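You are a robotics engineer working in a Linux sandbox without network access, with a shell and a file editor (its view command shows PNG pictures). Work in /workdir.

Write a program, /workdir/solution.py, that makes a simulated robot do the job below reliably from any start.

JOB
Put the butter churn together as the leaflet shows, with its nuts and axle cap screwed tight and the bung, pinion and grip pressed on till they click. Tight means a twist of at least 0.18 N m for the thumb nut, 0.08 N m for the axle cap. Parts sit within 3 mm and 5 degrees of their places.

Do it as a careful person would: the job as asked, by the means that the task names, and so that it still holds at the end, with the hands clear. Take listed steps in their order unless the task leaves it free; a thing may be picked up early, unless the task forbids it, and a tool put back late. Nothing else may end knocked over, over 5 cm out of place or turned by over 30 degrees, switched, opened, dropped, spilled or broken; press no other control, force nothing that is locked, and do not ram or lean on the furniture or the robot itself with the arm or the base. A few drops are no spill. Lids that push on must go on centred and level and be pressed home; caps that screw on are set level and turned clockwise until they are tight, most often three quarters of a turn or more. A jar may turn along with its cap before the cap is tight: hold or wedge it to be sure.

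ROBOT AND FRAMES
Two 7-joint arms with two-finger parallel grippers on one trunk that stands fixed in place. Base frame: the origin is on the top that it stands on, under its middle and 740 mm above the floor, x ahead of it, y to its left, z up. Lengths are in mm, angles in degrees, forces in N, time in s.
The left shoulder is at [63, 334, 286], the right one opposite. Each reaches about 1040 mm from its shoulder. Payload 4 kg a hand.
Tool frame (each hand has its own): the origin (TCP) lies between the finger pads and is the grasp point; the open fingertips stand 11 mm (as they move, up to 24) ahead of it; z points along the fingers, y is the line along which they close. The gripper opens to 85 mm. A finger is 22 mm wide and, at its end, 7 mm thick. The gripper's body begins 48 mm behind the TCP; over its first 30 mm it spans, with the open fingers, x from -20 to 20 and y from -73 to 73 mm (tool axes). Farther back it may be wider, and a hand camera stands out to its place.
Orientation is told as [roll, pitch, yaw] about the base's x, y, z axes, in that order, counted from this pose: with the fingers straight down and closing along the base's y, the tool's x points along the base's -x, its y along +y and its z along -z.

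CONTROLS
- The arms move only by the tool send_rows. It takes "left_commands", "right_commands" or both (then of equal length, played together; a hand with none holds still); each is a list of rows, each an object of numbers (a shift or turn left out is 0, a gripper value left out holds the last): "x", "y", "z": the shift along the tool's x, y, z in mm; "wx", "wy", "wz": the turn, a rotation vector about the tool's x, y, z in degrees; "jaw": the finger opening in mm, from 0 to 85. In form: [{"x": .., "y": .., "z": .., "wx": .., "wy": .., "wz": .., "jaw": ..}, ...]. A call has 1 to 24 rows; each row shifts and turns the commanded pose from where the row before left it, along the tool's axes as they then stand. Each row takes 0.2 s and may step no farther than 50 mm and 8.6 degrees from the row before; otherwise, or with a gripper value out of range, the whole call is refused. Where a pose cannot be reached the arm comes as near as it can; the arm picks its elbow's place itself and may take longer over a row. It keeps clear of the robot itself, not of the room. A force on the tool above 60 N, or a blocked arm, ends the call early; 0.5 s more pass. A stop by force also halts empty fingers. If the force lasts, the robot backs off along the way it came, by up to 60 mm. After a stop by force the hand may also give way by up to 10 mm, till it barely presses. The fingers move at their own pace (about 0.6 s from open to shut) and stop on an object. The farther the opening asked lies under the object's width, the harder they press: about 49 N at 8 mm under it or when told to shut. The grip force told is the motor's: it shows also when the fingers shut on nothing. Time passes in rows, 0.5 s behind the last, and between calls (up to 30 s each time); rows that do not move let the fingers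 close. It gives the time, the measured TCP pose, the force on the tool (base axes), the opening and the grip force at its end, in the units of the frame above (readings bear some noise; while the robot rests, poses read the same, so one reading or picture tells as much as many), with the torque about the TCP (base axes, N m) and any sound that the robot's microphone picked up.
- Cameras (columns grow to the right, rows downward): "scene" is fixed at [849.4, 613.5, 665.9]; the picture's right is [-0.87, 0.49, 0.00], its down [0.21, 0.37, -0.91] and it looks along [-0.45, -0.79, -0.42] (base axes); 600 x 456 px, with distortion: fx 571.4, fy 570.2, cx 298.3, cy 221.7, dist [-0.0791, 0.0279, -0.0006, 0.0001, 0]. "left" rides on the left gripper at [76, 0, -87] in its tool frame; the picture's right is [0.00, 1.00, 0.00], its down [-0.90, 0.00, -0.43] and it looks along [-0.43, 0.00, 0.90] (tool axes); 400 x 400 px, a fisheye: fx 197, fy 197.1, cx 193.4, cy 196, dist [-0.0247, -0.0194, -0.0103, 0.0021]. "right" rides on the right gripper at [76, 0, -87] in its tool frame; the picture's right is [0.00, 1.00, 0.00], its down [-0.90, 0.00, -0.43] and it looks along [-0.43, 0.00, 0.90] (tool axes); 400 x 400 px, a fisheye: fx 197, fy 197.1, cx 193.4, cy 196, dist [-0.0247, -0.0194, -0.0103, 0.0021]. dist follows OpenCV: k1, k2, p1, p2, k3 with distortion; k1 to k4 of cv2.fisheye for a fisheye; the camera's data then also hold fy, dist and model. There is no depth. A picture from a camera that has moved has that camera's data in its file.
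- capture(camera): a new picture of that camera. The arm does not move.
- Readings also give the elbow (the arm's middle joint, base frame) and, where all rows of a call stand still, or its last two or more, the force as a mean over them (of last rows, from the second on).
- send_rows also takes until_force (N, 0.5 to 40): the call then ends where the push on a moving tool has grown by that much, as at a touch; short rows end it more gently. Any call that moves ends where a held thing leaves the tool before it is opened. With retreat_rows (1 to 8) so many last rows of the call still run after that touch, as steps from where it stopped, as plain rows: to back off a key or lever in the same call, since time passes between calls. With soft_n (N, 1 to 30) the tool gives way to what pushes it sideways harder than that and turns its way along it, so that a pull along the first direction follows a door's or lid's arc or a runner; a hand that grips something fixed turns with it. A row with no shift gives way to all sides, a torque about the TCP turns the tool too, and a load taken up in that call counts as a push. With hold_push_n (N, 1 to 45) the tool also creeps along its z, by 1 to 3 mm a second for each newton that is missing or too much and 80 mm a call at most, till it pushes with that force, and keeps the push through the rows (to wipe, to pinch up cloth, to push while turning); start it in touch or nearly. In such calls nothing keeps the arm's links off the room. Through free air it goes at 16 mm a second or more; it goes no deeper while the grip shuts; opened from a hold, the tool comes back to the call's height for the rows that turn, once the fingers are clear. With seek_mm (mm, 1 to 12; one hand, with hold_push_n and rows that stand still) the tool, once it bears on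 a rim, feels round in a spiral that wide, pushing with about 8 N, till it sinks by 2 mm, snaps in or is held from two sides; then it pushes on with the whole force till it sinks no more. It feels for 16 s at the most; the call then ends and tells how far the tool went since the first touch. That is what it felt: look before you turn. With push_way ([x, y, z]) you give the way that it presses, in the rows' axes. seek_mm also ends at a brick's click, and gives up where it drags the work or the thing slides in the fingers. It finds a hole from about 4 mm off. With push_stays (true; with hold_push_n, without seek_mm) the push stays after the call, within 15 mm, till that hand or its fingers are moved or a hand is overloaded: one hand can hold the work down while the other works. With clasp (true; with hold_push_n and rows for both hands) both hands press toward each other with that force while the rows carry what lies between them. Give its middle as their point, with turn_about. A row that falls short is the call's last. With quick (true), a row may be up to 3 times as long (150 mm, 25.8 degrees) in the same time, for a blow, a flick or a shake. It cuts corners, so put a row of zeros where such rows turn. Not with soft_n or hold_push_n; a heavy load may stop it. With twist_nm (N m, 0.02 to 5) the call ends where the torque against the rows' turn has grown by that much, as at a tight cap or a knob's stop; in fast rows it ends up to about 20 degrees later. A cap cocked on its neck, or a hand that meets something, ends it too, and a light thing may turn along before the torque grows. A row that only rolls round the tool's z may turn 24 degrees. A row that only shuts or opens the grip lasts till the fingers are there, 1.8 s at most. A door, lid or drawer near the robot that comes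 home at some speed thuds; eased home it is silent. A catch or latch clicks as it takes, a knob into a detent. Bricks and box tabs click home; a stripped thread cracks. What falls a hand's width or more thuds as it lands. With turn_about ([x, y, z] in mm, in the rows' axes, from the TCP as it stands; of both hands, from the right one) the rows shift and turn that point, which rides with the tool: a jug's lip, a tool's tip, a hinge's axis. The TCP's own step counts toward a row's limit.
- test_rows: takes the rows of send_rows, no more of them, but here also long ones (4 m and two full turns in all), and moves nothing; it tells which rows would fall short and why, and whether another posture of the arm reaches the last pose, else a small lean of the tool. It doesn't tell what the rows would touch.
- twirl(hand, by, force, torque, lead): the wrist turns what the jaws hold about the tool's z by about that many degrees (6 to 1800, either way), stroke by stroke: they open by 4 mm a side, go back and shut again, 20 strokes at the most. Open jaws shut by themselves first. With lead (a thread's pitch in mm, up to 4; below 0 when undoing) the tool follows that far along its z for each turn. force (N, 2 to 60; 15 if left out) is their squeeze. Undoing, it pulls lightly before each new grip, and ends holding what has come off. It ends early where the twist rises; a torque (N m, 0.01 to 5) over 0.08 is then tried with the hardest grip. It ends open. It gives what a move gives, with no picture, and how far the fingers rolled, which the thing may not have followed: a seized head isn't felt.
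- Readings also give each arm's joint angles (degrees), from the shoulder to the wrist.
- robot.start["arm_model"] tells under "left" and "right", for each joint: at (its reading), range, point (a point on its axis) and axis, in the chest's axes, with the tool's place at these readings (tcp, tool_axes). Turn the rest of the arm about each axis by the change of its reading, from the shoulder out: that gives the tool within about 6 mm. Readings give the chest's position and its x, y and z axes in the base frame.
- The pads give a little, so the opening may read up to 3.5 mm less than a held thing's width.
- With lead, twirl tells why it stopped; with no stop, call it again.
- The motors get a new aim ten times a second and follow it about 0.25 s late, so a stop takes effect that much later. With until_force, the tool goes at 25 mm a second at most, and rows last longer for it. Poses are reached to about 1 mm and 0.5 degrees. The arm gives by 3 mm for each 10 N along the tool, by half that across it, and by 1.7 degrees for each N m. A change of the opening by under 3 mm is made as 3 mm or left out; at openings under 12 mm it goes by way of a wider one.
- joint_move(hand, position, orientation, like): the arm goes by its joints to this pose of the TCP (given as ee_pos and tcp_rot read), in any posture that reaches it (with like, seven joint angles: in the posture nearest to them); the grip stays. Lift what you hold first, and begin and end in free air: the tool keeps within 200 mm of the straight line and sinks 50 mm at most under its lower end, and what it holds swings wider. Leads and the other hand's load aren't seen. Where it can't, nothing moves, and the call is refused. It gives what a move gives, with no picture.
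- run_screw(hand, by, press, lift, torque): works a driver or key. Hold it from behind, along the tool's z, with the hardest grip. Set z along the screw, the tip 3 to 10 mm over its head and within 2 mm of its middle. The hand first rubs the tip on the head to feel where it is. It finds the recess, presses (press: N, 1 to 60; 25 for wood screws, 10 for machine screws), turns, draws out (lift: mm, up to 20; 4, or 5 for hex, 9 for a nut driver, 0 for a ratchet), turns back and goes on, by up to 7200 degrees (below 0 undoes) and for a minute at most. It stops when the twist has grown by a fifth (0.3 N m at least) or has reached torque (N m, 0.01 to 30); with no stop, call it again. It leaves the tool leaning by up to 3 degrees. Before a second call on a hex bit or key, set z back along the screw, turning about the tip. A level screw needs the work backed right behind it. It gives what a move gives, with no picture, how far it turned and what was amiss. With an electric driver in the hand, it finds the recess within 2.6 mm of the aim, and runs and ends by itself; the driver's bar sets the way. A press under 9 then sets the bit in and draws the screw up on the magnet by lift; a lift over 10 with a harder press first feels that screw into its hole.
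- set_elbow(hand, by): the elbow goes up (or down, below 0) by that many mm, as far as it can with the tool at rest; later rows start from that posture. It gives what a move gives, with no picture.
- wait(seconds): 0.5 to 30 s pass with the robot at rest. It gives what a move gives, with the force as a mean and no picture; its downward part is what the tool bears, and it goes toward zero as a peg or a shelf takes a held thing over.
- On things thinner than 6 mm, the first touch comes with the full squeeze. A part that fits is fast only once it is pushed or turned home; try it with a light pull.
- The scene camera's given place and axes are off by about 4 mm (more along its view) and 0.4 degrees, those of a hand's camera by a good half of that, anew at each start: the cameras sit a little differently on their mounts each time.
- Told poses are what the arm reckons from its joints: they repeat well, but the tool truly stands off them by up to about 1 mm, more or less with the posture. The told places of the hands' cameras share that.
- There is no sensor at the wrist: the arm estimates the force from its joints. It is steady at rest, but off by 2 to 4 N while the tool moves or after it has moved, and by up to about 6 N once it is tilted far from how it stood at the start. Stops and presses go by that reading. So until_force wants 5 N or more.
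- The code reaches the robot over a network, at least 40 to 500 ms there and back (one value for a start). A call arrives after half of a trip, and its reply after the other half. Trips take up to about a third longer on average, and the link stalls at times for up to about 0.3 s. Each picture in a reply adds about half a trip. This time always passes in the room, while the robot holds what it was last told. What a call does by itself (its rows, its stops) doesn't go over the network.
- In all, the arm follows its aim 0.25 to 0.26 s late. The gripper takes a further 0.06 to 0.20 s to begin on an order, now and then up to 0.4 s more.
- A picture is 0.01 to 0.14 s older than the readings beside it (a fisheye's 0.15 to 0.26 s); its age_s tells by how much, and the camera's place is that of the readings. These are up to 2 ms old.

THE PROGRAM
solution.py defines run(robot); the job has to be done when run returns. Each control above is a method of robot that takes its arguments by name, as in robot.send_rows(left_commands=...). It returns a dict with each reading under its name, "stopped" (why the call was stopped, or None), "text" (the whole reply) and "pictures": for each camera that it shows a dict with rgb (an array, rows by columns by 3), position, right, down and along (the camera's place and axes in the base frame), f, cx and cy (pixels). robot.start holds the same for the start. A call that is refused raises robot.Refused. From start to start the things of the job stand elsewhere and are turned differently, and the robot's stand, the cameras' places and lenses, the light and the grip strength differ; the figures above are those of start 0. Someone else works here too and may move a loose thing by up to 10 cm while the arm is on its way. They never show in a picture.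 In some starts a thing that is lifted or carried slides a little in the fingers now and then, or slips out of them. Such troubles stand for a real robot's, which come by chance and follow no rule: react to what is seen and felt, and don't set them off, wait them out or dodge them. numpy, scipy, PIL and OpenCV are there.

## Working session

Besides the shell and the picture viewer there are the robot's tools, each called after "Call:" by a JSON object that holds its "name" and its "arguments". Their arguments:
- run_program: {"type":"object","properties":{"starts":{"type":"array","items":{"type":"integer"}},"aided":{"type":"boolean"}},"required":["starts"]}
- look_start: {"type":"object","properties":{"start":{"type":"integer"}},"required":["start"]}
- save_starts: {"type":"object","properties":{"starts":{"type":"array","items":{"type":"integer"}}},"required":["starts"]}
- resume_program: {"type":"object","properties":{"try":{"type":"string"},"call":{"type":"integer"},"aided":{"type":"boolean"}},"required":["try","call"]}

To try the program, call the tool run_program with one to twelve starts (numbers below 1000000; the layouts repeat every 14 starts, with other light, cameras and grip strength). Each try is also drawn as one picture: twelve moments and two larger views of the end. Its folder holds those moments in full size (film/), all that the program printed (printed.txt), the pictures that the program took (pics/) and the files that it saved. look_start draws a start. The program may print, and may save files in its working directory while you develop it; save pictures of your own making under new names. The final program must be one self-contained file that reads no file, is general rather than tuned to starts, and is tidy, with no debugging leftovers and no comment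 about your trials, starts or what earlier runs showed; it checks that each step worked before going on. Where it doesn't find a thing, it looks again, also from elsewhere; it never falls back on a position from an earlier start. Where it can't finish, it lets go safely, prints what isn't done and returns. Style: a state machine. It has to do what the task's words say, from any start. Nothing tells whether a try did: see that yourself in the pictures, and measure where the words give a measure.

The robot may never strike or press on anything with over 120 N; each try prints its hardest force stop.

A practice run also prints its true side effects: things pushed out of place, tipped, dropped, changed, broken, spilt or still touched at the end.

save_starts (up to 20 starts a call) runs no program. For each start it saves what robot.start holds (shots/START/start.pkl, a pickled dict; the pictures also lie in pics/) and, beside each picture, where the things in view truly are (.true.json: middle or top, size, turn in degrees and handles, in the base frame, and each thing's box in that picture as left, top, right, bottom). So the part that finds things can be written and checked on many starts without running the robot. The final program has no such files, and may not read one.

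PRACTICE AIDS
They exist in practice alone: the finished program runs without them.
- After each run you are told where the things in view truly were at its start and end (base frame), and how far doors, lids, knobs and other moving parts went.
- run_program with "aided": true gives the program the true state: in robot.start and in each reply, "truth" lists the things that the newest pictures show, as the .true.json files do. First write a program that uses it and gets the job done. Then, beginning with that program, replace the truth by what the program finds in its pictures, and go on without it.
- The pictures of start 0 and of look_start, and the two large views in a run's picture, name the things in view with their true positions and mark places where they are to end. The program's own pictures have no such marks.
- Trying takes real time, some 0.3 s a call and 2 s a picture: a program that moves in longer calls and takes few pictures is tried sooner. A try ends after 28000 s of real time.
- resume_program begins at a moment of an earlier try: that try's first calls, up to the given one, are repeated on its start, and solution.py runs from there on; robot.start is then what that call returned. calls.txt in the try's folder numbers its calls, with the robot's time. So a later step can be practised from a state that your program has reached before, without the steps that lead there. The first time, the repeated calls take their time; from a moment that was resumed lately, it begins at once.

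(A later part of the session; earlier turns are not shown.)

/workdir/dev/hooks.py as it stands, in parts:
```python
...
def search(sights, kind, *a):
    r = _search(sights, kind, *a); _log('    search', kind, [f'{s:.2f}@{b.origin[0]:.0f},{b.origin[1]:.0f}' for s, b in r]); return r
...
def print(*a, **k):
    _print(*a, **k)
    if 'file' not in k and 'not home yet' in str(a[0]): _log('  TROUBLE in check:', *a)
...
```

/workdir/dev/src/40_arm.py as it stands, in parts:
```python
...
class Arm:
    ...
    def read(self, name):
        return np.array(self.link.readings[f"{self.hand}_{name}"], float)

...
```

```bash
cd /workdir; cat dev/src/50_plan.py dev/src/55_fallen.py; cat dev/build.py
```

```text
# ---------------------------------------------------------------- grasps and steps

@dataclass(frozen=True)
class Grasp:
    """How a part is held: the fingertips' height over its foot, the width they meet, how wide they open for it,
    and where they grip, counted along and across the heading. A keyed part is gripped square to its front."""
    tips: float
    width: float
    opening: float
    spot: tuple = (0.0, 0.0)
    keyed: bool = False

    def pose(self, origin, heading, lean=0.0):
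        pad = origin + turn(0, 0, heading) @ level(self.spot, self.tips + 8)
        pose = Pose(pad, heading, lean)
        return pose.moved(-pose.axes[:, 2] * (fingertip(self.width) - 8))

    def over(self, part, like):
        """The pose just over a part from which the hand goes down to grip it, turned like another pose."""
        heading = like.heading + wrap(part.yaw - like.heading) if self.keyed else like.heading
        return self.pose(level(part.origin, part.top + 16 - self.tips), heading, like.lean)


GRASPS = {
    "jar": Grasp(67, 5.2, 25, spot=(0, 46.3)),
    "dasher": Grasp(127, 7.5, 25),
    "lid": Grasp(12.5, 23.9, 40, keyed=True),
    "bung": Grasp(10, 20.8, 35),
    "pillar": Grasp(105, 17.9, 33),
    "bridge": Grasp(2, 16.1, 32, spot=(-30, 0), keyed=True),
    "bush": Grasp(12, 22.1, 36),
    "nut": Grasp(3.5, 28, 42),
    "pinion": Grasp(11.5, 19.5, 34),
    "wheel": Grasp(10.2, 22.1, 34, keyed=True),
    "cap": Grasp(6, 23.1, 38),
    "grip": Grasp(20, 19.5, 35),
}


@dataclass(frozen=True)
class Step:
    """A step of the leaflet: a part goes onto a spot of another. The heights are those of its foot where it first
    meets the churn, where it comes to rest, and where it is home after pressing or screwing. A part with a guide
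    (part, spot, height) is first slid over that down to the height, and then draws it along to its own spot."""
    kind: str
    onto: str
    spot: tuple
    meets: float
    rests: float
    home: float
    pressed: bool = False
    torque: float = 0.0
    leans: tuple = (0,)
    heading: float = 0.0
    guide: tuple = ()


MIDDLE, CRANK = (0.0, 0.0), (REAR_ROD[0], CRANK_PIN[1])
LEAFLET = (
    Step("jar", "base", MIDDLE, 25, 20, 20),
    Step("dasher", "jar", MIDDLE, 115, 26, 26, leans=(0, 6, 12)),
    Step("lid", "jar", MIDDLE, 175, 109, 109, guide=("dasher", MIDDLE, 126)),
    Step("bung", "lid", FILLER, 129, 129, 122, pressed=True, leans=(0, 5, 10)),
    Step("pillar", "base", REAR_ROD, 192, 20, 20, leans=(12,)),
    Step("pillar", "base", LEFT_ROD, 163, 20, 20, leans=(0, 6, 12)),
    Step("pillar", "base", RIGHT_ROD, 163, 20, 20, leans=(0, 6, 12)),
    Step("bridge", "base", MIDDLE, 192, 140, 140),
    Step("bush", "base", MIDDLE, 175, 140, 140, leans=(0, 5, 10), guide=("dasher", MIDDLE, 159)),
    Step("nut", "base", LEFT_ROD, 163, 157, 150, torque=0.3),
    Step("nut", "base", RIGHT_ROD, 163, 157, 150, torque=0.3),
    Step("pinion", "base", MIDDLE, 175, 160, 159, pressed=True),
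    Step("wheel", "base", REAR_ROD, 192, 159, 159),
    Step("cap", "base", REAR_ROD, 192, 183, 178, torque=0.16),
    Step("grip", "base", CRANK, 183, 168, 167, pressed=True, heading=-50, guide=("wheel", CRANK_PIN, 177)),
)
SOCKETS = {"dasher": (RACK_DASHER,), "pillar": RACK_PILLARS}
RACK_FOOT = {"dasher": 10, "pillar": 10, "bung": 11, "bush": 11}
WITH_PLAY = ("jar", "dasher", "lid", "bung", "wheel", "grip")
FREE_TO_TURN = ("lid", "wheel")
CLEARING_LEANS = (0, 8, 14, 20, 26)
COLUMNS = [Body("column", np.array([60.0, y, 0.0]), np.eye(3), (Drum(56, 0, 400),)) for y in (-330, 330)]


@functools.cache
def hand_points(opening):
    """Points all over the underside of the hand, in the tool's frame."""
    tip, half = fingertip(opening), opening / 2
    slabs = [((-11, 11), (half, half + 7), tip), ((-11, 11), (half, half + 11), tip - 19),
             ((-14, 14), (half, half + 19), tip - 35), ((-20, 20), (0, half + 30), tip - 46), ((-20, 20), (0, 68), -48),
             ((45, 102), (0, 24), -66), ((-54, 0), (0, 22), -81), ((-30, 0), (0, 54), -125), ((0, 90), (0, 46), -148)]
    points = [box(*(np.linspace(low, high, 2 + int((high - low) / 8)) for low, high in sides), (z,))
              for *sides, z in slabs]
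    points += [[level(radius * unit(angle), z) for angle in range(0, 181, 10)]
               for radius, z in ((28, -78), (37, -100), (49, -119), (49, -145), (49, -175),
                                 (49, -215), (55, -255), (70, -300))]
    points = np.vstack(points)
    return np.vstack([points, points * (1, -1, 1)])


def gaps(pose, opening, obstacles):
    """How near the hand comes to each thing at a pose."""
    points = pose.point + hand_points(opening) @ pose.axes.T
    return np.array([body.clearance(points).min() for body in obstacles + COLUMNS])


def room_for(pose, opening, obstacles):
    return gaps(pose, opening, obstacles).min()


def likeness(pose, others):
    return sum(max(40 - abs(pose.heading - other.heading) - span(pose.point, other.point), 0) for other in others)


def plan_grasp(arm, part, obstacles, leans, blocked=()):
    """The pose with the most room from which to take a part, with its cost, or None. It shuns blocked poses."""
    grasp, outward = GRASPS[part.kind], arm.azimuth(part.origin)
    headings = [outward + wrap(part.yaw - outward)] if grasp.keyed else outward + np.arange(-120, 121, 10)
    best = None
    for heading, lean in itertools.product(headings, leans):
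        pose = grasp.pose(part.origin, heading, lean)
        room = room_for(pose, grasp.opening, obstacles)
        cost = 2 * max(12 - room, 0) + 0.02 * abs(heading - outward) + 0.5 * abs(lean) + likeness(pose, blocked)
        if arm.reaches(pose) and room > 4 and (best is None or cost < best[0]):
            best = cost, pose
    return best


def side_view(point, heading):
    """A pose at a point that is turned well away from a heading, with the camera away from the arms' columns."""
    poses = [Pose(point, heading + swing) for swing in (-80, 80)]
    return max(poses, key=lambda pose: min(span(point + 90 * unit(pose.heading), column.origin) for column in COLUMNS))


def free_spots(arm, part, obstacles):
    """Places on the table that the arm reaches with its hand upright. The near ones with room all round come first."""
    spots = box(np.arange(200, 421, 10), np.arange(-680, -119, 10), (0,))
    spots = spots[np.linalg.norm(spots - level(arm.shoulder), axis=1) > (285 if part.kind == "bridge" else 255)]
    room = np.min([body.clearance(spots) - (55 if body.top > 60 else 0) for body in obstacles], axis=0)
    room -= radius_of(part.kind)
    return spots[np.argsort(0.02 * np.linalg.norm(spots - part.origin, axis=1) - np.minimum(room, 32))]


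def pull_needed(base, arm):
    """How far the base has to come forward for the arm to work upright over the rear rod and the crank pin."""
    for pull in range(0, 49):
        rod, pin = (span(base.at(np.add(spot, (pull, 0))), arm.shoulder) for spot in (REAR_ROD, CRANK))
        if rod >= 134 and pin >= 120:
            break
    return pull
# ---------------------------------------------------------------- turning up what has fallen over

LEANS_AT_TABLE = (-55, -40, -20, -10, 0, 10, 20, 35)
# Beyond these fences stand things that the program does not measure.
FENCES = [Body("fence", np.zeros(3), np.eye(3), (bar(*ends, 400, 0, height),))
          for ends, height in ((((-210, -900), (-210, 400)), 350), (((-400, 200), (700, 200)), 170))]


def waist(part):
    """Where a fallen part is gripped."""
    widest = part.solids[0]
    return part.at(MIDDLE, 95 if part.kind == "pillar" else (widest.low + widest.high) / 2)


def pinch(part, heading, lean, swing):
    """The pose with the part's waist well between the pads, and the fingertips clear of what it rests on. As far as
    can be, they also stay clear of the table once the lean has changed by the swing."""
    aside, deep = box(np.arange(-9, 10), np.arange(0, 9), (0,)).T[:2]
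    merit = np.minimum(deep, 11 - abs(aside))
    for change, weight in ((0, 3), (swing, 0.25)):
        cos, sin, _ = unit(lean + change)
        height = waist(resting(part.kind, np.zeros(3), part.tilt - abs(change), 0))[2]
        merit = merit - weight * np.maximum(11 * abs(sin) - aside * sin + deep * cos + 1.2 - height, 0)
    best, pose = np.argmax(merit), Pose(waist(part), heading, lean)
    return pose.moved(-pose.axes @ (aside[best], 0, fingertip(2 * part.solids[0].radius) - deep[best]))


def pinch_opening(part):
    return 2 * part.solids[0].radius + 14


def within_reach(arm, pose):
    """Whether the arm can come straight down to a pose."""
    return all(arm.reaches(pose.at_least(z)) for z in (0, 60, 120, 180, 240))


def plan_pinch(arm, part, obstacles, blocked):
    """The fallen part, the pose in which to grip it and the lean at which to set it down, or None. The hand turns it
    up by about a right angle at most, round the line along which it closes. Without room for that, it only moves it."""
    views = [part]
    if part.kind == "pillar":
        views.append(replace(part, origin=part.at(MIDDLE, part.length), axes=part.axes @ turn(180, 0, 0)))
    elif part.tilt > 179:
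        views = [replace(part, axes=turn(0, 0, yaw) @ part.axes) for yaw in range(0, 360, 15)]
    least, most = (-90, 55) if part.kind == "pillar" else (LEANS_AT_TABLE[0], LEANS_AT_TABLE[-1])
    outward, best = arm.azimuth(part.middle), None
    for view, side, lean in itertools.product(views, (-1, 1), LEANS_AT_TABLE):
        swing = side * min(round(view.tilt - (TILTS[part.kind][-2] if view.tilt > 179 else 0)), most - least)
        swing *= least <= lean + swing <= most
        pose = pinch(view, outward + wrap(view.yaw + 90 + 90 * side - outward), lean, swing)
        if within_reach(arm, pose):
            rooms = gaps(pose, pinch_opening(part), obstacles + FENCES)
            cost = 3 * np.maximum(12 - rooms, 0).sum() + 0.05 * abs(lean) + 25 * (not swing) + likeness(pose, blocked)
            if rooms.min() > 1.5 and (best is None or cost < best[0]):
                best = cost, view, pose, lean + swing
    return best and best[1:]


def plan_set_down(arm, lean, obstacles):
    """The pose that sets the held part down at a lean, where the hand has room to turn it further."""
    def touching(spot, heading):
        axes = Pose(spot, heading, lean).axes
        held = replace(arm.part, origin=axes @ arm.hold[0], axes=axes @ arm.hold[1])
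        lowest = min(held.lowest, (hand_points(arm.width) @ axes[2]).min())
        return Pose(spot - level(held.middle, lowest), heading, lean)

    best = None
    for spot, roll in itertools.product(free_spots(arm, arm.part, obstacles)[:450:3], (-90, 90, -60, 60)):
        heading = arm.azimuth(spot) + roll
        poses = [Pose(spot + 8 * UP, heading, other) for other in (LEANS_AT_TABLE[0], 0, LEANS_AT_TABLE[-1])]
        poses = [touching(spot, heading)] + [pose.moved(-fingertip(0) * pose.axes[:, 2]) for pose in poses]
        if all(within_reach(arm, pose) for pose in poses):
            room = min(room_for(pose, pinch_opening(arm.part), obstacles + FENCES) for pose in poses)
            if best is None or room > best[0]:
                best = room, poses[0]
            if room > 18:
                break
    if best is None:
        raise Trouble(f"there is no place to stand the {arm.part.kind} up")
    return best[1]
import glob,sys,re
src='\n\n'.join(open(f).read().rstrip('\n')+'\n' for f in sorted(glob.glob('/workdir/dev/src/*.py')))
if 'final' not in sys.argv:
    job=open('/workdir/dev/src/60_job.py').read()
    names=set(re.findall(r'    def (\w+)\(self\):',job))-{'run','step','base','look_round','heading'}
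    states=sorted(n for n in names if re.search(r'self\.'+n+r'\b(?!\()',job) and not re.search(r'@property\n    def '+n+r'\(',job))
    src+=f'\n\nSTATES = {states}\n'+open('/workdir/dev/hooks.py').read()
    for a in sys.argv[1:]: src+='\n'+open(a).read()
open('/workdir/solution.py','w').write(src)
compile(src,'solution.py','exec'); print(len(src.splitlines()),'lines', states if 'final' not in sys.argv else '')
```

```bash
cd /workdir; ls runs | tail -30; ls runs/030_start16; cat dev/S dev/D; dev/S 030_start16 | tail -90 | cut -c1-220
```

```text
026_start4
026_start5
026_start6
026_start8
027_start0
028_start41
029_start42
029_start43
029_start44
029_start45
029_start46
029_start47
029_start48
029_start49
029_start50
029_start51
029_start52
029_start53
030_start14
030_start16
030_start26
030_start30
030_start40
030_start45
030_start54
030_start55
030_start56
030_start57
030_start58
030_start59
calls.txt
data.pkl
film
film.png
log.txt
pics
printed.txt
solution.py
#!/bin/bash
# dev/S run_start [grep pattern]: state-level log
d=$(ls -d /workdir/runs/${1:-}* | tail -1); grep -v '^      \.' $d/log.txt | sed 's/  */ /g; s/\[ /[/g; s/ \]/]/g'
#!/bin/bash
# dev/D run_start 'from regex' 'to regex': detailed log between two state lines
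d=$(ls -d /workdir/runs/${1:-}* | tail -1); sed -n "/$2/,/$3/p" $d/log.txt | sed 's/  */ /g; s/\[ /[/g; s/ \]/]/g; s/send_//; s/(right hand): //; s/stopped in row/@/; s/until_force/uf/; s/hold_push_n/push/' | tr -d "'{}" | cut -c1-${4:-150}
aim wheel t=1341.7
 look #80 wheel [204.8 -431.2 214.2] y4.2 ERR [-0.2 0.8 0.2] dy-0.8
 fit 0.72/731 moved [-0.2 -0. 0.] base [269.1 -427. 0.] y3.9 ERR [-0.3 -0.7 0.] dy-0.1
 fit 0.37/271 moved [-0.8 -0.1 0.] wheel [204. -431.3 214.2] y4.2 ERR [-1. 0.7 0.2] dy-0.8
insert wheel t=1344.0
release wheel t=1351.0
check wheel t=1353.7
 look #81 
 look #82 
 fit 0.68/1461 moved [0.3 0.1 0.] base [269.4 -426.4 0.] y3.8 ERR [0. -0.1 0.] dy-0.2
 search wheel ['0.92@204,-431']
 fit 0.55/502 moved [0.2 0.1 0.] wheel [204.1 -431.4 159.] y5.8 ERR [0.1 -0.4 0.] dy1.8
 fit 0.00/0 moved [0. 0. 0.] dasher [269.7 -426.7 26.] y4.0 ERR [0.7 -0.7 1.] TILT 1
 fit 0.73/228 moved [-0.2 -0.1 0.] lid [269.7 -426.3 109.] y-2.8 ERR [0.7 -0.3 0.] dy-0.8
 fit 0.55/502 moved [0. 0. 0.] wheel [204.1 -431.4 159.] y5.8 ERR [0.1 -0.4 0.] dy1.8
next_step cap t=1363.6
choose cap t=1363.6
take cap t=1363.6
 look #83 
 search cap ['0.80@425,-317']
 fit 0.82/35 moved [0.2 0.3 0.] cap [424.7 -316.9 0.] y0.0 ERR [0.7 1.1 0.]
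 look #84 
 search cap ['0.82@421,-317']
 fit 0.85/81 moved [0.1 0.3 0.] cap [424.1 -317.4 0.] y0.0 ERR [0.1 0.6 0.]
 fit 0.83/116 moved [0.1 0. 0.] cap [424.2 -317.4 0.] y0.0 ERR [0.2 0.6 0.]
carry cap t=1392.3
aim cap t=1397.2
 look #85 cap [204.5 -430.6 214.5] y1.9 ERR [-0.5 0.4 -0.5]
 fit 0.69/740 moved [0.1 -0.4 0.] base [269. -427.3 0.] y4.0 ERR [-0.4 -1. 0.] dy0.0
 fit 0.49/53 moved [-0.4 -0. 0.] cap [204.1 -430.6 214.5] y1.9 ERR [-0.9 0.4 -0.5]
insert cap t=1404.7
 look #86 cap [203.2 -431.3 190.2] y2.3 ERR [-0.8 0.7 -0.8]
 fit 0.59/52 moved [0.7 0. 0.] cap [203.9 -431.3 190.2] y2.3 ERR [-0.1 0.7 -0.8]
screw cap t=1417.7
release cap t=1542.2
check cap t=1544.9
 look #87 
 look #88 
 fit 0.68/1417 moved [0.3 0.4 0.] base [269.3 -426.4 0.] y3.9 ERR [-0.1 -0.1 0.] dy-0.1
 search cap ['0.79@202,-431']
 fit 0.77/159 moved [0. -0.2 0.2] cap [203.8 -431. 178.2] y4.0 ERR [-0.2 0. 0.2]
 fit 0.00/0 moved [0. 0. 0.] dasher [269.6 -426.7 26.] y4.0 ERR [0.6 0.3 1.] TILT 1
 fit 0.78/230 moved [0. -0.1 0.] lid [269.6 -426.4 109.] y-3.1 ERR [0.6 -0.4 0.] dy-1.1
 fit 0.60/424 moved [0.3 0. 0.] wheel [204.3 -431.4 159.] y6.3 ERR [0.3 -0.4 0.] dy2.3
next_step grip t=1556.4
choose grip t=1556.4
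take grip t=1556.4
 look #89 
 search grip ['0.91@371,-219']
 fit 0.80/28 moved [0.2 0.1 0.] grip [370.4 -218.7 0.] y0.0 ERR [-0.6 -0.7 0.]
 look #90 
 search grip ['0.83@370,-219', '-0.05@388,-239']
 fit 0.79/54 moved [0.2 0. 0.] grip [369.8 -217.9 0.] y0.0 ERR [-1.2 0.1 0.]
 fit 0.77/81 moved [0.1 -0.1 0.] grip [369.9 -218. 0.] y0.0 ERR [-1.1 0. 0.]
carry grip t=1582.4
aim grip t=1587.4
 look #91 grip [201.3 -397.6 205.4] y-65.6 ERR [-0.7 0.4 0.4] TILT 2
 fit 0.67/779 moved [-0.1 -0.4 0.] base [268.7 -426.8 0.] y4.0 ERR [-0.7 -0.5 0.] dy-0.0
 fit 0.67/54 moved [0.6 -0.6 0.] grip [201.9 -398.2 205.4] y-65.6 ERR [-0.1 -0.2 0.4] TILT 2
insert grip t=1594.1
press grip t=1600.4
release grip t=1606.9
check grip t=1609.5
 look #92 
 look #93 
 fit 0.66/1653 moved [0.1 -0.3 0.] base [269.3 -426.6 0.] y4.0 ERR [-0.1 -0.3 0.] dy-0.0
 search grip ['0.79@201,-397']
 fit 0.65/88 moved [-0.2 0.2 0.] grip [201.3 -397.8 167.] y4.0 ERR [0.3 -0.8 0.]
 fit 0.00/0 moved [0. 0. 0.] dasher [269.6 -426.9 26.] y4.2 ERR [0.6 0.1 1.] TILT 1
 fit 0.75/273 moved [-0. 0.2 0.] lid [269.5 -426.4 109.] y-1.7 ERR [0.5 0.6 0.] dy0.3
 fit 0.60/344 moved [-0.2 0.4 0.] wheel [204.1 -431.3 159.] y6.4 ERR [0.1 -0.3 -0.] dy2.4
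next_step t=1619.4
finish t=1619.4
FINAL base 259.0 -427.0 0.0 94.0 0
FINAL jar 269.0 -426.0 20.0 129.0 0
FINAL dasher 269.0 -427.0 25.0 -173.0 1
FINAL lid 269.0 -427.0 109.0 88.0 0
FINAL pillar 300.0 -362.0 20.0 151.0 0
FINAL pillar 203.0 -431.0 20.0 157.0 0
FINAL pillar 308.0 -486.0 20.0 152.0 0
FINAL bridge 254.0 -428.0 140.0 94.0 0
FINAL bush 269.0 -427.0 140.0 151.0 0
FINAL wheel 204.0 -431.0 159.0 94.0 0
FINAL bung 299.0 -427.0 122.0 113.0 0
FINAL nut 309.0 -486.0 150.0 131.0 0
FINAL nut 300.0 -362.0 150.0 95.0 0
FINAL pinion 270.0 -428.0 159.0 116.0 1
FINAL cap 204.0 -431.0 178.0 133.0 0
FINAL grip 201.0 -397.0 167.0 10.0 0
END 1625.6 left 0
```

```bash
cd /workdir; dev/S 030_start16 | grep -n "nut\|base\|lid" | sed -n 1,200p | cut -c1-170 | awk '/take nut/{p=1} p' | head -90; dev/D 030_start16 'screw nut' 'check nut' 220 | tail -30
```

```text
291:take nut t=642.0
293: search nut ['0.93@381,-416']
294: fit 0.83/47 moved [0.3 -0.1 0.] nut [381. -416.4 0.] y0.0 ERR [0. -0.4 0.]
296: search nut ['0.96@381,-416']
297: fit 0.72/108 moved [0.1 -0.1 0.] nut [380.3 -416.5 0.] y0.0 ERR [-0.7 -0.5 0.]
298: fit 0.74/155 moved [0.1 0. 0.] nut [380.4 -416.5 0.] y0.0 ERR [-0.6 -0.5 0.]
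299:carry nut t=671.5
300:aim nut t=676.0
301: look #59 nut [273.3 -333.8 184.3] y24.1 ERR [0.3 1.2 0.3] TILT 1
302: fit 0.68/788 moved [0.1 0.1 0.] base [247.5 -402.1 0.] y9.1 ERR [-0.8 -0.7 0.] dy0.1
303: fit 0.62/82 moved [-1. -0.2 0.] nut [272.2 -334. 184.3] y24.1 ERR [-0.8 1. 0.3] TILT 1
304:insert nut t=682.2
305:screw nut t=684.4
306:release nut t=880.8
307:check nut t=883.4
310: fit 0.76/1637 moved [0.1 -0.1 0.] base [247.1 -400.1 0.] y10.7 ERR [-0.1 -1.1 0.] dy-0.3
311: search nut ['0.60@273,-330']
312: fit 0.67/174 moved [-0.1 0.4 -0.6] nut [270.5 -332.1 149.4] y9.1 ERR [-0.5 -0.1 -0.6]
314: fit 0.78/340 moved [-0.3 1. 0.] lid [246.9 -400.4 109.] y8.5 ERR [-0.1 -0.4 0.] dy-1.5
315:next_step nut t=894.0
316:choose nut t=894.0
317:take nut t=894.0
319: search nut ['0.87@362,-487']
320: fit 0.80/48 moved [-0.2 0.1 0.] nut [361.5 -486.7 0.] y0.0 ERR [0.5 0.3 0.]
322: search nut ['0.94@362,-485']
323: fit 0.73/108 moved [0.1 0.2 0.] nut [361.6 -486.6 0.] y0.0 ERR [0.6 0.4 0.]
324: fit 0.75/156 moved [-0. -0. 0.] nut [361.6 -486.6 0.] y0.0 ERR [0.6 0.4 0.]
325:carry nut t=922.6
326:aim nut t=927.9
327: look #64 nut [294.1 -454. 185.] y78.1 ERR [0.1 1. -0.]
328: fit 0.68/823 moved [-0.2 0.4 0.] base [246.9 -399.7 0.] y10.3 ERR [-0.3 -0.7 0.] dy-0.7
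329: fit 0.67/86 moved [0. 0. 0.] nut [294.1 -454. 185.] y78.1 ERR [0.1 1. -0.]
330:insert nut t=933.9
331:screw nut t=936.3
332:release nut t=975.7
333:check nut t=978.7
336: fit 0.23/1546 moved [0.9 -2. 0.] base [248.3 -403.2 0.] y8.8 ERR [-21. 23.1 0.] dy4.8
337: search base ['0.24@273,-430', '0.12@341,-400', '0.10@281,-338', '0.07@215,-492']
338: fit 0.64/1803 moved [0.2 0.4 0.] base [269.1 -426.3 0.] y3.9 ERR [-0.3 -0. 0.] dy-0.1
339: fit 0.19/1909 moved [0.4 -0.3 0.] base [339.3 -400. 0.] y-41.8 ERR [69.9 26.2 0.] dy-45.8
340: fit 0.16/1682 moved [1. -1. 0.] base [282.9 -341.7 0.] y-5.2 ERR [13.6 84.5 0.] dy-9.2
341: fit 0.16/1586 moved [-0.4 0.2 0.] base [211.5 -491.5 0.] y34.4 ERR [-57.8 -65.2 0.] dy30.4
342: search nut ['0.85@309,-486']
343: fit 0.68/179 moved [0.2 -0.3 -0.1] nut [309.1 -485.3 156.9] y10.3 ERR [0.1 0.7 0.9]
344: TROUBLE in check: the nut is not home yet: 6.9 mm high, 0.5 mm aside, 0.0 degrees askew
345:regrip nut t=989.0
346:insert nut t=1000.1
347:screw nut t=1005.8
348:release nut t=1167.9
349:check nut t=1170.4
352: fit 0.70/1544 moved [0. -0.3 0.] base [269.1 -426.6 0.] y3.9 ERR [-0.3 -0.3 0.] dy-0.1
353: search nut ['0.84@309,-486']
354: fit 0.69/175 moved [-0.3 0.3 -0.8] nut [309.4 -485.8 150.2] y3.9 ERR [0.4 0.2 0.2]
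356: fit 0.76/330 moved [0.5 0.8 0.] lid [269.3 -426.2 109.] y1.8 ERR [0.3 -0.2 0.] dy3.8
381: fit 0.73/964 moved [-0.1 -0.1 0.] base [269. -426.7 0.] y4.0 ERR [-0.4 -0.4 0.] dy-0.0
389: fit 0.68/1748 moved [0.3 -0.2 0.] base [269.3 -426.5 0.] y4.0 ERR [-0.1 -0.2 0.] dy-0.0
393: fit 0.79/380 moved [0.3 -0.4 0.] lid [269.8 -426.4 109.] y-1.2 ERR [0.8 -0.4 0.] dy0.8
418: fit 0.72/731 moved [-0.2 -0. 0.] base [269.1 -427. 0.] y3.9 ERR [-0.3 -0.7 0.] dy-0.1
425: fit 0.68/1461 moved [0.3 0.1 0.] base [269.4 -426.4 0.] y3.8 ERR [0. -0.1 0.] dy-0.2
429: fit 0.73/228 moved [-0.2 -0.1 0.] lid [269.7 -426.3 109.] y-2.8 ERR [0.7 -0.3 0.] dy-0.8
444: fit 0.69/740 moved [0.1 -0.4 0.] base [269. -427.3 0.] y4.0 ERR [-0.4 -1. 0.] dy0.0
454: fit 0.68/1417 moved [0.3 0.4 0.] base [269.3 -426.4 0.] y3.9 ERR [-0.1 -0.1 0.] dy-0.1
458: fit 0.78/230 moved [0. -0.1 0.] lid [269.6 -426.4 109.] y-3.1 ERR [0.6 -0.4 0.] dy-1.1
473: fit 0.67/779 moved [-0.1 -0.4 0.] base [268.7 -426.8 0.] y4.0 ERR [-0.7 -0.5 0.] dy-0.0
481: fit 0.66/1653 moved [0.1 -0.3 0.] base [269.3 -426.6 0.] y4.0 ERR [-0.1 -0.3 0.] dy-0.0
485: fit 0.75/273 moved [-0. 0.2 0.] lid [269.5 -426.4 109.] y-1.7 ERR [0.5 0.6 0.] dy0.3
489:FINAL base 259.0 -427.0 0.0 94.0 0
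492:FINAL lid 269.0 -427.0 109.0 88.0 0
500:FINAL nut 309.0 -486.0 150.0 131.0 0
501:FINAL nut 300.0 -362.0 150.0 95.0 0
screw nut t=684.4
 . 686.1 5 push: 6 [273.4 -334. 184.6] h9.1 l-0.2 F[-1.9 4.3 10.1] w27.3
 . 745.9 twirl0 by: 720, force: 25, torque: 0.3, lead: 1.25 [272.9 -334.3 181.7] h8.6 l-0.8 F[0.5 -0.3 1.8] w41.3 fingers rolled: 720.0 strokes: 6
 . 807.1 twirl0 by: 720, force: 25, torque: 0.3, lead: 1.25 [272.7 -334.2 178.4] h8.7 l-0.7 F[-0.5 3.1 2.2] w41.3 fingers rolled: 720.0 strokes: 6
 . 868.6 twirl0 by: 720, force: 25, torque: 0.3, lead: 1.25 [270.3 -331.5 175.5] h7.9 l-0.7 F[1.9 2.6 3.5] w41.3 fingers rolled: 720.0 strokes: 6
 . 880.8 twirl0 by: 720, force: 25, torque: 0.3, lead: 1.25 [270.6 -331.4 175.3] h-3.7 l-0.7 F[1. 1.5 -0.3] w41.3 fingers rolled: 2.0 strokes: 2 stopped: the twist at the wrist rose to the torque asked for
release nut t=880.8
 . 881.7 1 [270.6 -331.4 175.3] h-3.7 l-0.7 F[1.1 1.6 -0.2] w41.3
 . 883.4 5 [270.9 -331.3 240.6] h-3.7 l-0.7 F[1.1 0.7 0.2] w41.3
check nut t=883.4
screw nut t=936.3
 . 938.0 5 push: 6 [293.5 -453.5 185.3] h10.3 l0.3 F[1.3 1.6 5.9] w28.0
 . 975.7 twirl0 by: 720, force: 25, torque: 0.3, lead: 1.25 [289.2 -466.1 174.4] h-19.0 l0.2 F[0.2 0.4 -1.1] w0.0 fingers rolled: 229.0 strokes: 3 stopped: the grip shut on nothing
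release nut t=975.7
 . 977.0 1 [289.3 -466.1 174.4] h-19.0 l0.2 F[0.3 0.7 -0.7] w42.3
 . 978.7 5 [290. -466.3 240.1] h-19.0 l0.2 F[-1. 1.8 1.] w42.3
check nut t=978.7
screw nut t=1005.8
 . 1007.5 5 push: 6 [308.6 -485.5 184.7] h3.9 l-0.4 F[2.7 7.5 3.8] w27.3
 . 1056.8 twirl0 by: 720, force: 25, torque: 0.3, lead: 1.25 [308.6 -484.9 182.4] h-176.4 l-0.3 F[0.7 0.8 -0.2] w41.3 fingers rolled: 720.0 strokes: 5
 . 1116.2 twirl0 by: 720, force: 25, torque: 0.3, lead: 1.25 [309. -485.1 179.9] h-176.6 l-0.8 F[1.1 1.6 -1.4] w41.3 fingers rolled: 720.0 strokes: 5
 . 1167.9 twirl0 by: 720, force: 25, torque: 0.3, lead: 1.25 [308.9 -485.2 177.2] h-7.5 l0.9 F[0.4 1.6 2.1] w41.3 fingers rolled: 425.0 strokes: 5 stopped: the twist at the wrist rose to the torque asked for
release nut t=1167.9
 . 1168.8 1 [308.9 -485.2 177.2] h-7.5 l0.9 F[0.4 1.5 2.1] w41.3
 . 1170.4 5 [308.7 -484.7 241.4] h-7.5 l0.7 F[1.3 2. 1.2] w41.3
check nut t=1170.4
```

```bash
cd /workdir; for d in runs/028_* runs/029_* runs/030_*; do python3 - $d <<'E'
import sys,re,numpy as np
d=sys.argv[1]; L=open(d+'/log.txt').read().splitlines()
F={}
for l in L:
    if l.startswith('FINAL'):
        p=l.split(); F[p[1]]=[float(x) for x in p[2:]]
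w=lambda a:(a+180)%360-180
b=F['base']; yaw=b[3]-90; c=np.array(b[:2])+10*np.array([np.cos(np.radians(yaw)),np.sin(np.radians(yaw))])
R=np.array([[np.cos(np.radians(yaw)),np.sin(np.radians(yaw))],[-np.sin(np.radians(yaw)),np.cos(np.radians(yaw))]])
loc=lambda k:(R@(np.array(F[k][:2])-c)).round(1)
last=lambda k:[re.search(r'dy(\S+)',l).group(1) for l in L if re.search(r'fit .* '+k+r' .*dy',l)][-1]
print(d[5:], 'lid',w(F['lid'][3]-b[3]),'wheel',w(F['wheel'][3]-b[3]),'lidxy',loc('lid'),'bung',loc('bung'),'grip',loc('grip'),'err',last('lid'),last('wheel'))
E
done; cat dev/hooks.py; cat dev/falltest.py | head -60
```

```text
028_start41 lid 0.0 wheel -2.0 lidxy [0.2 0.1] bung [30.8  0.5] grip [-65.3  34.2] err 3.3 0.8
029_start42 lid -1.0 wheel -2.0 lidxy [ 1.  -0.2] bung [31.  -0.7] grip [-64.4  34. ] err -3.5 2.6
029_start43 lid 0.0 wheel -2.0 lidxy [1.  0.2] bung [31.1  0.1] grip [-63.7  34.8] err 0.3 1.8
029_start44 lid -1.0 wheel -1.0 lidxy [1. 0.] bung [31.  0.] grip [-65.  34.] err -3.9 -0.0
029_start45 lid 0.0 wheel 0.0 lidxy [ 1.2 -0.6] bung [31.4 -1. ] grip [-65.5  33.5] err 1.5 -1.0
029_start46 lid 0.0 wheel -1.0 lidxy [ 1.  -0.3] bung [31.3 -0. ] grip [-64.3  33.9] err -2.8 2.0
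029_start47 lid -1.0 wheel 2.0 lidxy [ 1. -1.] bung [31. -1.] grip [-66.  34.] err -4.1 -0.3
029_start48 lid 0.0 wheel -1.0 lidxy [-0.  -0.2] bung [30.   0.3] grip [-65.4  34. ] err 2.7 2.0
029_start49 lid 0.0 wheel -1.0 lidxy [1.  0.6] bung [31.   0.6] grip [-64.8  33.9] err 1.8 3.9
029_start50 lid 0.0 wheel -1.0 lidxy [ 1.  -0.2] bung [31.  -0.7] grip [-64.4  33. ] err 0.1 -1.2
029_start51 lid 0.0 wheel -1.0 lidxy [ 0.  -0.2] bung [30.2 -0.9] grip [-65.4  33. ] err 2.5 1.4
029_start52 lid -1.0 wheel 0.0 lidxy [1.1 1. ] bung [31.2  0.4] grip [-65.3  32.9] err -3.5 0.6
029_start53 lid 0.0 wheel 2.0 lidxy [0.  0.1] bung [30.2  0.2] grip [-66.8  33.2] err 3.1 -4.5
030_start14 lid 0.0 wheel 0.0 lidxy [ 2.  -0.2] bung [32.   0.3] grip [-64.4  34. ] err 1.2 -1.4
030_start16 lid -6.0 wheel 0.0 lidxy [-0.  -0.7] bung [29.9 -2.8] grip [-65.8  34. ] err 0.3 2.4
030_start26 lid 0.0 wheel 0.0 lidxy [-0.   0.3] bung [30.   0.4] grip [-65.2  33.1] err -3.2 -4.6
030_start30 lid 0.0 wheel 1.0 lidxy [ 1.  -0.5] bung [30.3 -0.6] grip [-65.9  33.1] err -2.8 -0.7
030_start40 lid -1.0 wheel -2.0 lidxy [1.  0.6] bung [31.  -0.4] grip [-63.8  33.9] err -4.3 4.6
030_start45 lid 0.0 wheel 1.0 lidxy [ 0.  -0.1] bung [30.2 -0.5] grip [-66.1  33.2] err 3.3 -2.1
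030_start54 lid -1.0 wheel 0.0 lidxy [ 0.2 -0.9] bung [30.4 -1.8] grip [-65.8  33.4] err 1.7 -2.6
030_start55 lid -1.0 wheel 0.0 lidxy [ 0.  -0.8] bung [30.  -1.3] grip [-65.6  34. ] err 3.1 -2.0
030_start56 lid 0.0 wheel -1.0 lidxy [ 1. -1.] bung [31.  0.] grip [-64.  33.] err 2.2 1.3
030_start57 lid 0.0 wheel -1.0 lidxy [ 1.  -0.6] bung [31.  -1.1] grip [-65.4  32.9] err 2.3 1.8
030_start58 lid 0.0 wheel -1.0 lidxy [ 1.2 -0.1] bung [30.8 -0.9] grip [-64.7  34. ] err 2.9 -1.1
030_start59 lid -1.0 wheel 0.0 lidxy [ 1.1 -1. ] bung [31.3 -1.4] grip [-65.2  34.3] err 1.8 -1.4


# ================================================================ DEV HOOKS (not in the final program)
import pickle as _pk, time as _time
np.set_printoptions(precision=1, suppress=True, linewidth=220)
_LOG = open('log.txt', 'w'); _REC = []; _J = [None]; _TRUTH = [[]]; _STATE = ['']
_NAMES = ['axle cap', 'bearing bush', 'churn base', 'churn jar', 'churn lid', 'crank grip', 'filler bung', 'gear bridge', 'gear wheel', 'paddle dasher', 'pillar', 'pinion', 'thumb nut']
def _log(*a): print(*a, file=_LOG, flush=True)
def _now(): return _J[0].link.readings.get('time', 0)
def _true(body):
    if body.solids is WHOLE.get(body.kind):
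        ts = [t for t in _TRUTH[0] if t['name'] in _NAMES and t['name'].split()[-1] == body.kind]
        t = min(ts, key=lambda t: np.linalg.norm(body.middle - t['centre']), default=None)
        return f'{body.kind} mid {body.middle} tilt {body.tilt:.0f} yaw {body.yaw:.0f}' + (f" ERR {body.middle - t['centre']} true tilt {t['tilt']}" if t else '')
    best = None
    for t in _TRUTH[0]:
        if t['name'] in _NAMES and t['name'].split()[-1] == body.kind:
            a = t['yaw'] - 90
            o = level(t['centre'], t['foot_top_z'][0]) + {'base': 10.4, 'bridge': 14.4}.get(body.kind, 0) * unit(a)
            if best is None or np.linalg.norm(o - body.origin) < np.linalg.norm(best[0] - body.origin): best = o, a, t['tilt']
    if best is None: return f'{body.kind} {body.origin} y{body.yaw:.1f}'
    return f'{body.kind} {body.origin} y{body.yaw:.1f} ERR {body.origin - best[0]}' + (f' dy{wrap(body.yaw - best[1]):.1f}' if body.kind in ('base', 'bridge', 'lid', 'wheel') else '') + (f' TILT {best[2]}' if best[2] else '')
_call = Link.call
def _call2(self, control, **k):
    r = _call(self, control, **k)
    if control == 'capture':
        _TRUTH[0] = r.get('truth', [])
    else:
        a = _J[0].arm; rows = k.get('left_commands') or k.get('right_commands') or []
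        extra = [x.split('the force on the tool changed')[0] for x in r['text'].split('\n') if not x.startswith(('head pan', 'time', 'left_', 'right_', 'chest', 'left joints', 'right joints'))]
        opts = {q: v for q, v in k.items() if not q.endswith('commands') and q not in ('push_way', 'turn_about', 'hand')}
        p = a.pose
        _log(f"      . {r['time']} {control[:5]}{len(rows)} {opts or ''} {a.point} h{p.heading:.1f} l{p.lean:.1f} F{a.read('ft_force')} w{a.opening}", *extra)
    return r
Link.call = _call2
_look = Arm.look
def _look2(self):
    s = _look(self); j = _J[0]
    _REC.append(dict(tag=_STATE[0], kind=j.step.kind if j.steps else '', time=_now(), hand=self.hand, pic=s.picture, truth=_TRUTH[0], pos=s.tool_origin, rot=s.tool_axes, w=self.opening, mount=self.mount.copy(),
                     scene=[(b.kind, b.origin.copy(), b.axes.copy()) for b in j.scene()], held=self.part and (self.part.kind, self.part.origin.copy(), self.part.axes.copy()), left=len(j.steps),
                     part=j.part and (j.part.kind, j.part.origin.copy(), j.part.axes.copy())))
    _log(f'    look #{len(_REC) - 1}', _true(self.part) if self.part else '')
    if _STATE[0] == 'find' and j.part:
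        for t in _TRUTH[0]:
            if t['name'] in _NAMES and t['name'].split()[-1] == j.part.kind: _log('    TRUTH', t['name'], t['centre'], t['foot_top_z'], 'yaw', t['yaw'], 'tilt', t['tilt'])
    return s
Arm.look = _look2
_fit = fit
def fit(sights, bodies, *a, **k):
    before = [b.origin.copy() for b in bodies]
    r = _fit(sights, bodies, *a, **k)
    for b, o, (s, n) in zip(bodies, before, r):
        if b.solids is not WHOLE.get(b.kind): _log(f'    fit {s:.2f}/{n} moved {b.origin - o}', _true(b))
    if k.get('mount_spread'): _log('    mount', np.round(sights[0].mount, 2).tolist())
    return r
_search = search
def search(sights, kind, *a):
    r = _search(sights, kind, *a); _log('    search', kind, [f'{s:.2f}@{b.origin[0]:.0f},{b.origin[1]:.0f}' for s, b in r]); return r
_mf = measure_fallen
def measure_fallen(*a):
    r = _mf(*a); _log(f'    fallen {r[0]:.2f}', _true(r[1])); return r
_sf = search_fallen
def search_fallen(*a):
    r = _sf(*a); _log('    search_fallen', [f'{s:.2f}@{b.middle[0]:.0f},{b.middle[1]:.0f}' for s, b in r[:6]]); return r
def _wrap(name):
    f = getattr(Job, name)
    def g(self):
        _STATE[0] = name; t = _time.process_time()
        _log(f'{name} {self.step.kind if self.steps else ""} t={_now()}')
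        try: return f(self)
        except Trouble as e:
            _log(f'  TROUBLE in {name}: {e}'); raise
        finally:
            if _time.process_time() - t > 3: _log(f'  cpu {_time.process_time() - t:.1f}')
    g.__name__ = name; setattr(Job, name, g)
for _n in STATES: _wrap(_n)
_print = print
def print(*a, **k):
    _print(*a, **k)
    if 'file' not in k and 'not home yet' in str(a[0]): _log('  TROUBLE in check:', *a)
def run(robot):
    _J[0] = Job(robot)
    try:
        _J[0].run()
        for t in robot.capture(camera='scene').get('truth', []):
            if t['name'] in _NAMES: _log('FINAL', t['name'].split()[-1], *t['centre'][:2], t['foot_top_z'][0], t['yaw'], t['tilt'])
    finally:
        _log('END', _now(), 'left', len(_J[0].steps)); _pk.dump(_REC, open('data.pkl', 'wb'))

def run(robot):
    import random
    j = _J[0] = Job(robot); arm = j.right
    rnd = random.Random(int(robot.start['pictures']['scene']['rgb'].sum()))
    def of(kind): return [t for t in _TRUTH[0] if t['name'] in _NAMES and t['name'].split()[-1] == kind]
    def tell(kind):
        _TRUTH[0] = robot.capture(camera='scene')['truth']
        return ' '.join(f"{t['centre']} t{t['tilt']};" for t in of(kind) if kind not in ('pillar', 'nut') or t['tilt'] > 2 or t['centre'][2] != 70)
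    try:
        j.survey()
        for gone in ('jar', 'lid'): pass
        for kind in ('grip', 'cap', 'nut', 'pinion', 'pillar', 'bush', 'bung'):
            j.steps = [s for s in LEAFLET if s.kind == kind][::-1]; j.troubles = j.turnings = 0; j.blocked, j.dismissed = [], []
            j.use = lambda arm: None
            try:
                j.choose(); j.take()
                goal = j.placing(level(j.base.origin, 200)); hang = arm.point[2] - arm.part.origin[2]
                start = arm.pose; up, over = start.at_least(CRUISE + hang), goal.at_least(CRUISE + hang)
                if kind in RACK_FOOT:
                    spot = level(j.part.origin) + rnd.uniform(50, 130) * unit(rnd.uniform(-10, 45))
                    pose = Pose(level(spot, hang + 45), arm.azimuth(spot) + rnd.choice((-90, 90)), -55)
                    arm.travel(pose.at_least(VIEW_HEIGHT))
                else:
                    pose = Pose(level(j.part.origin, hang + rnd.uniform(30, 70)) - (15, 0, 0), arm.azimuth(j.part.origin) + rnd.choice((-90, 90)), -70)
                    arm.travel(pose.at_least(VIEW_HEIGHT))
                for z in range(0, 200, 10):
                    if room_for(pose.moved(z * UP), 50, j.scene()) > 15: break
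                arm.go(pose.moved(z * UP), 15)
                arm.let_go(50); robot.wait(seconds=2)
                _log('DROP', kind, tell(kind))
                j.troubles, state, t0 = 1, j.recover, _now()
                while state and state.__name__ not in ('choose', 'finish'):
                    try: state = state()
                    except Trouble as trouble:
                        j.troubles += 1; state = j.recover if j.troubles <= 3 else None
                _log('DROP   ->', state and state.__name__, 'troubles', j.troubles, 'turnings', j.turnings, f'{_now() - t0:.0f}s', tell(kind))
                if arm.part: arm.let_go(50)
            except Exception as e:
                import traceback
                _log('DROP', kind, 'failed', traceback.format_exc()[-400:]); arm.let_go(40); arm.go(arm.pose.at_least(VIEW_HEIGHT), 20)
    finally:
        _pk.dump(_REC, open('data.pkl', 'wb'))
```

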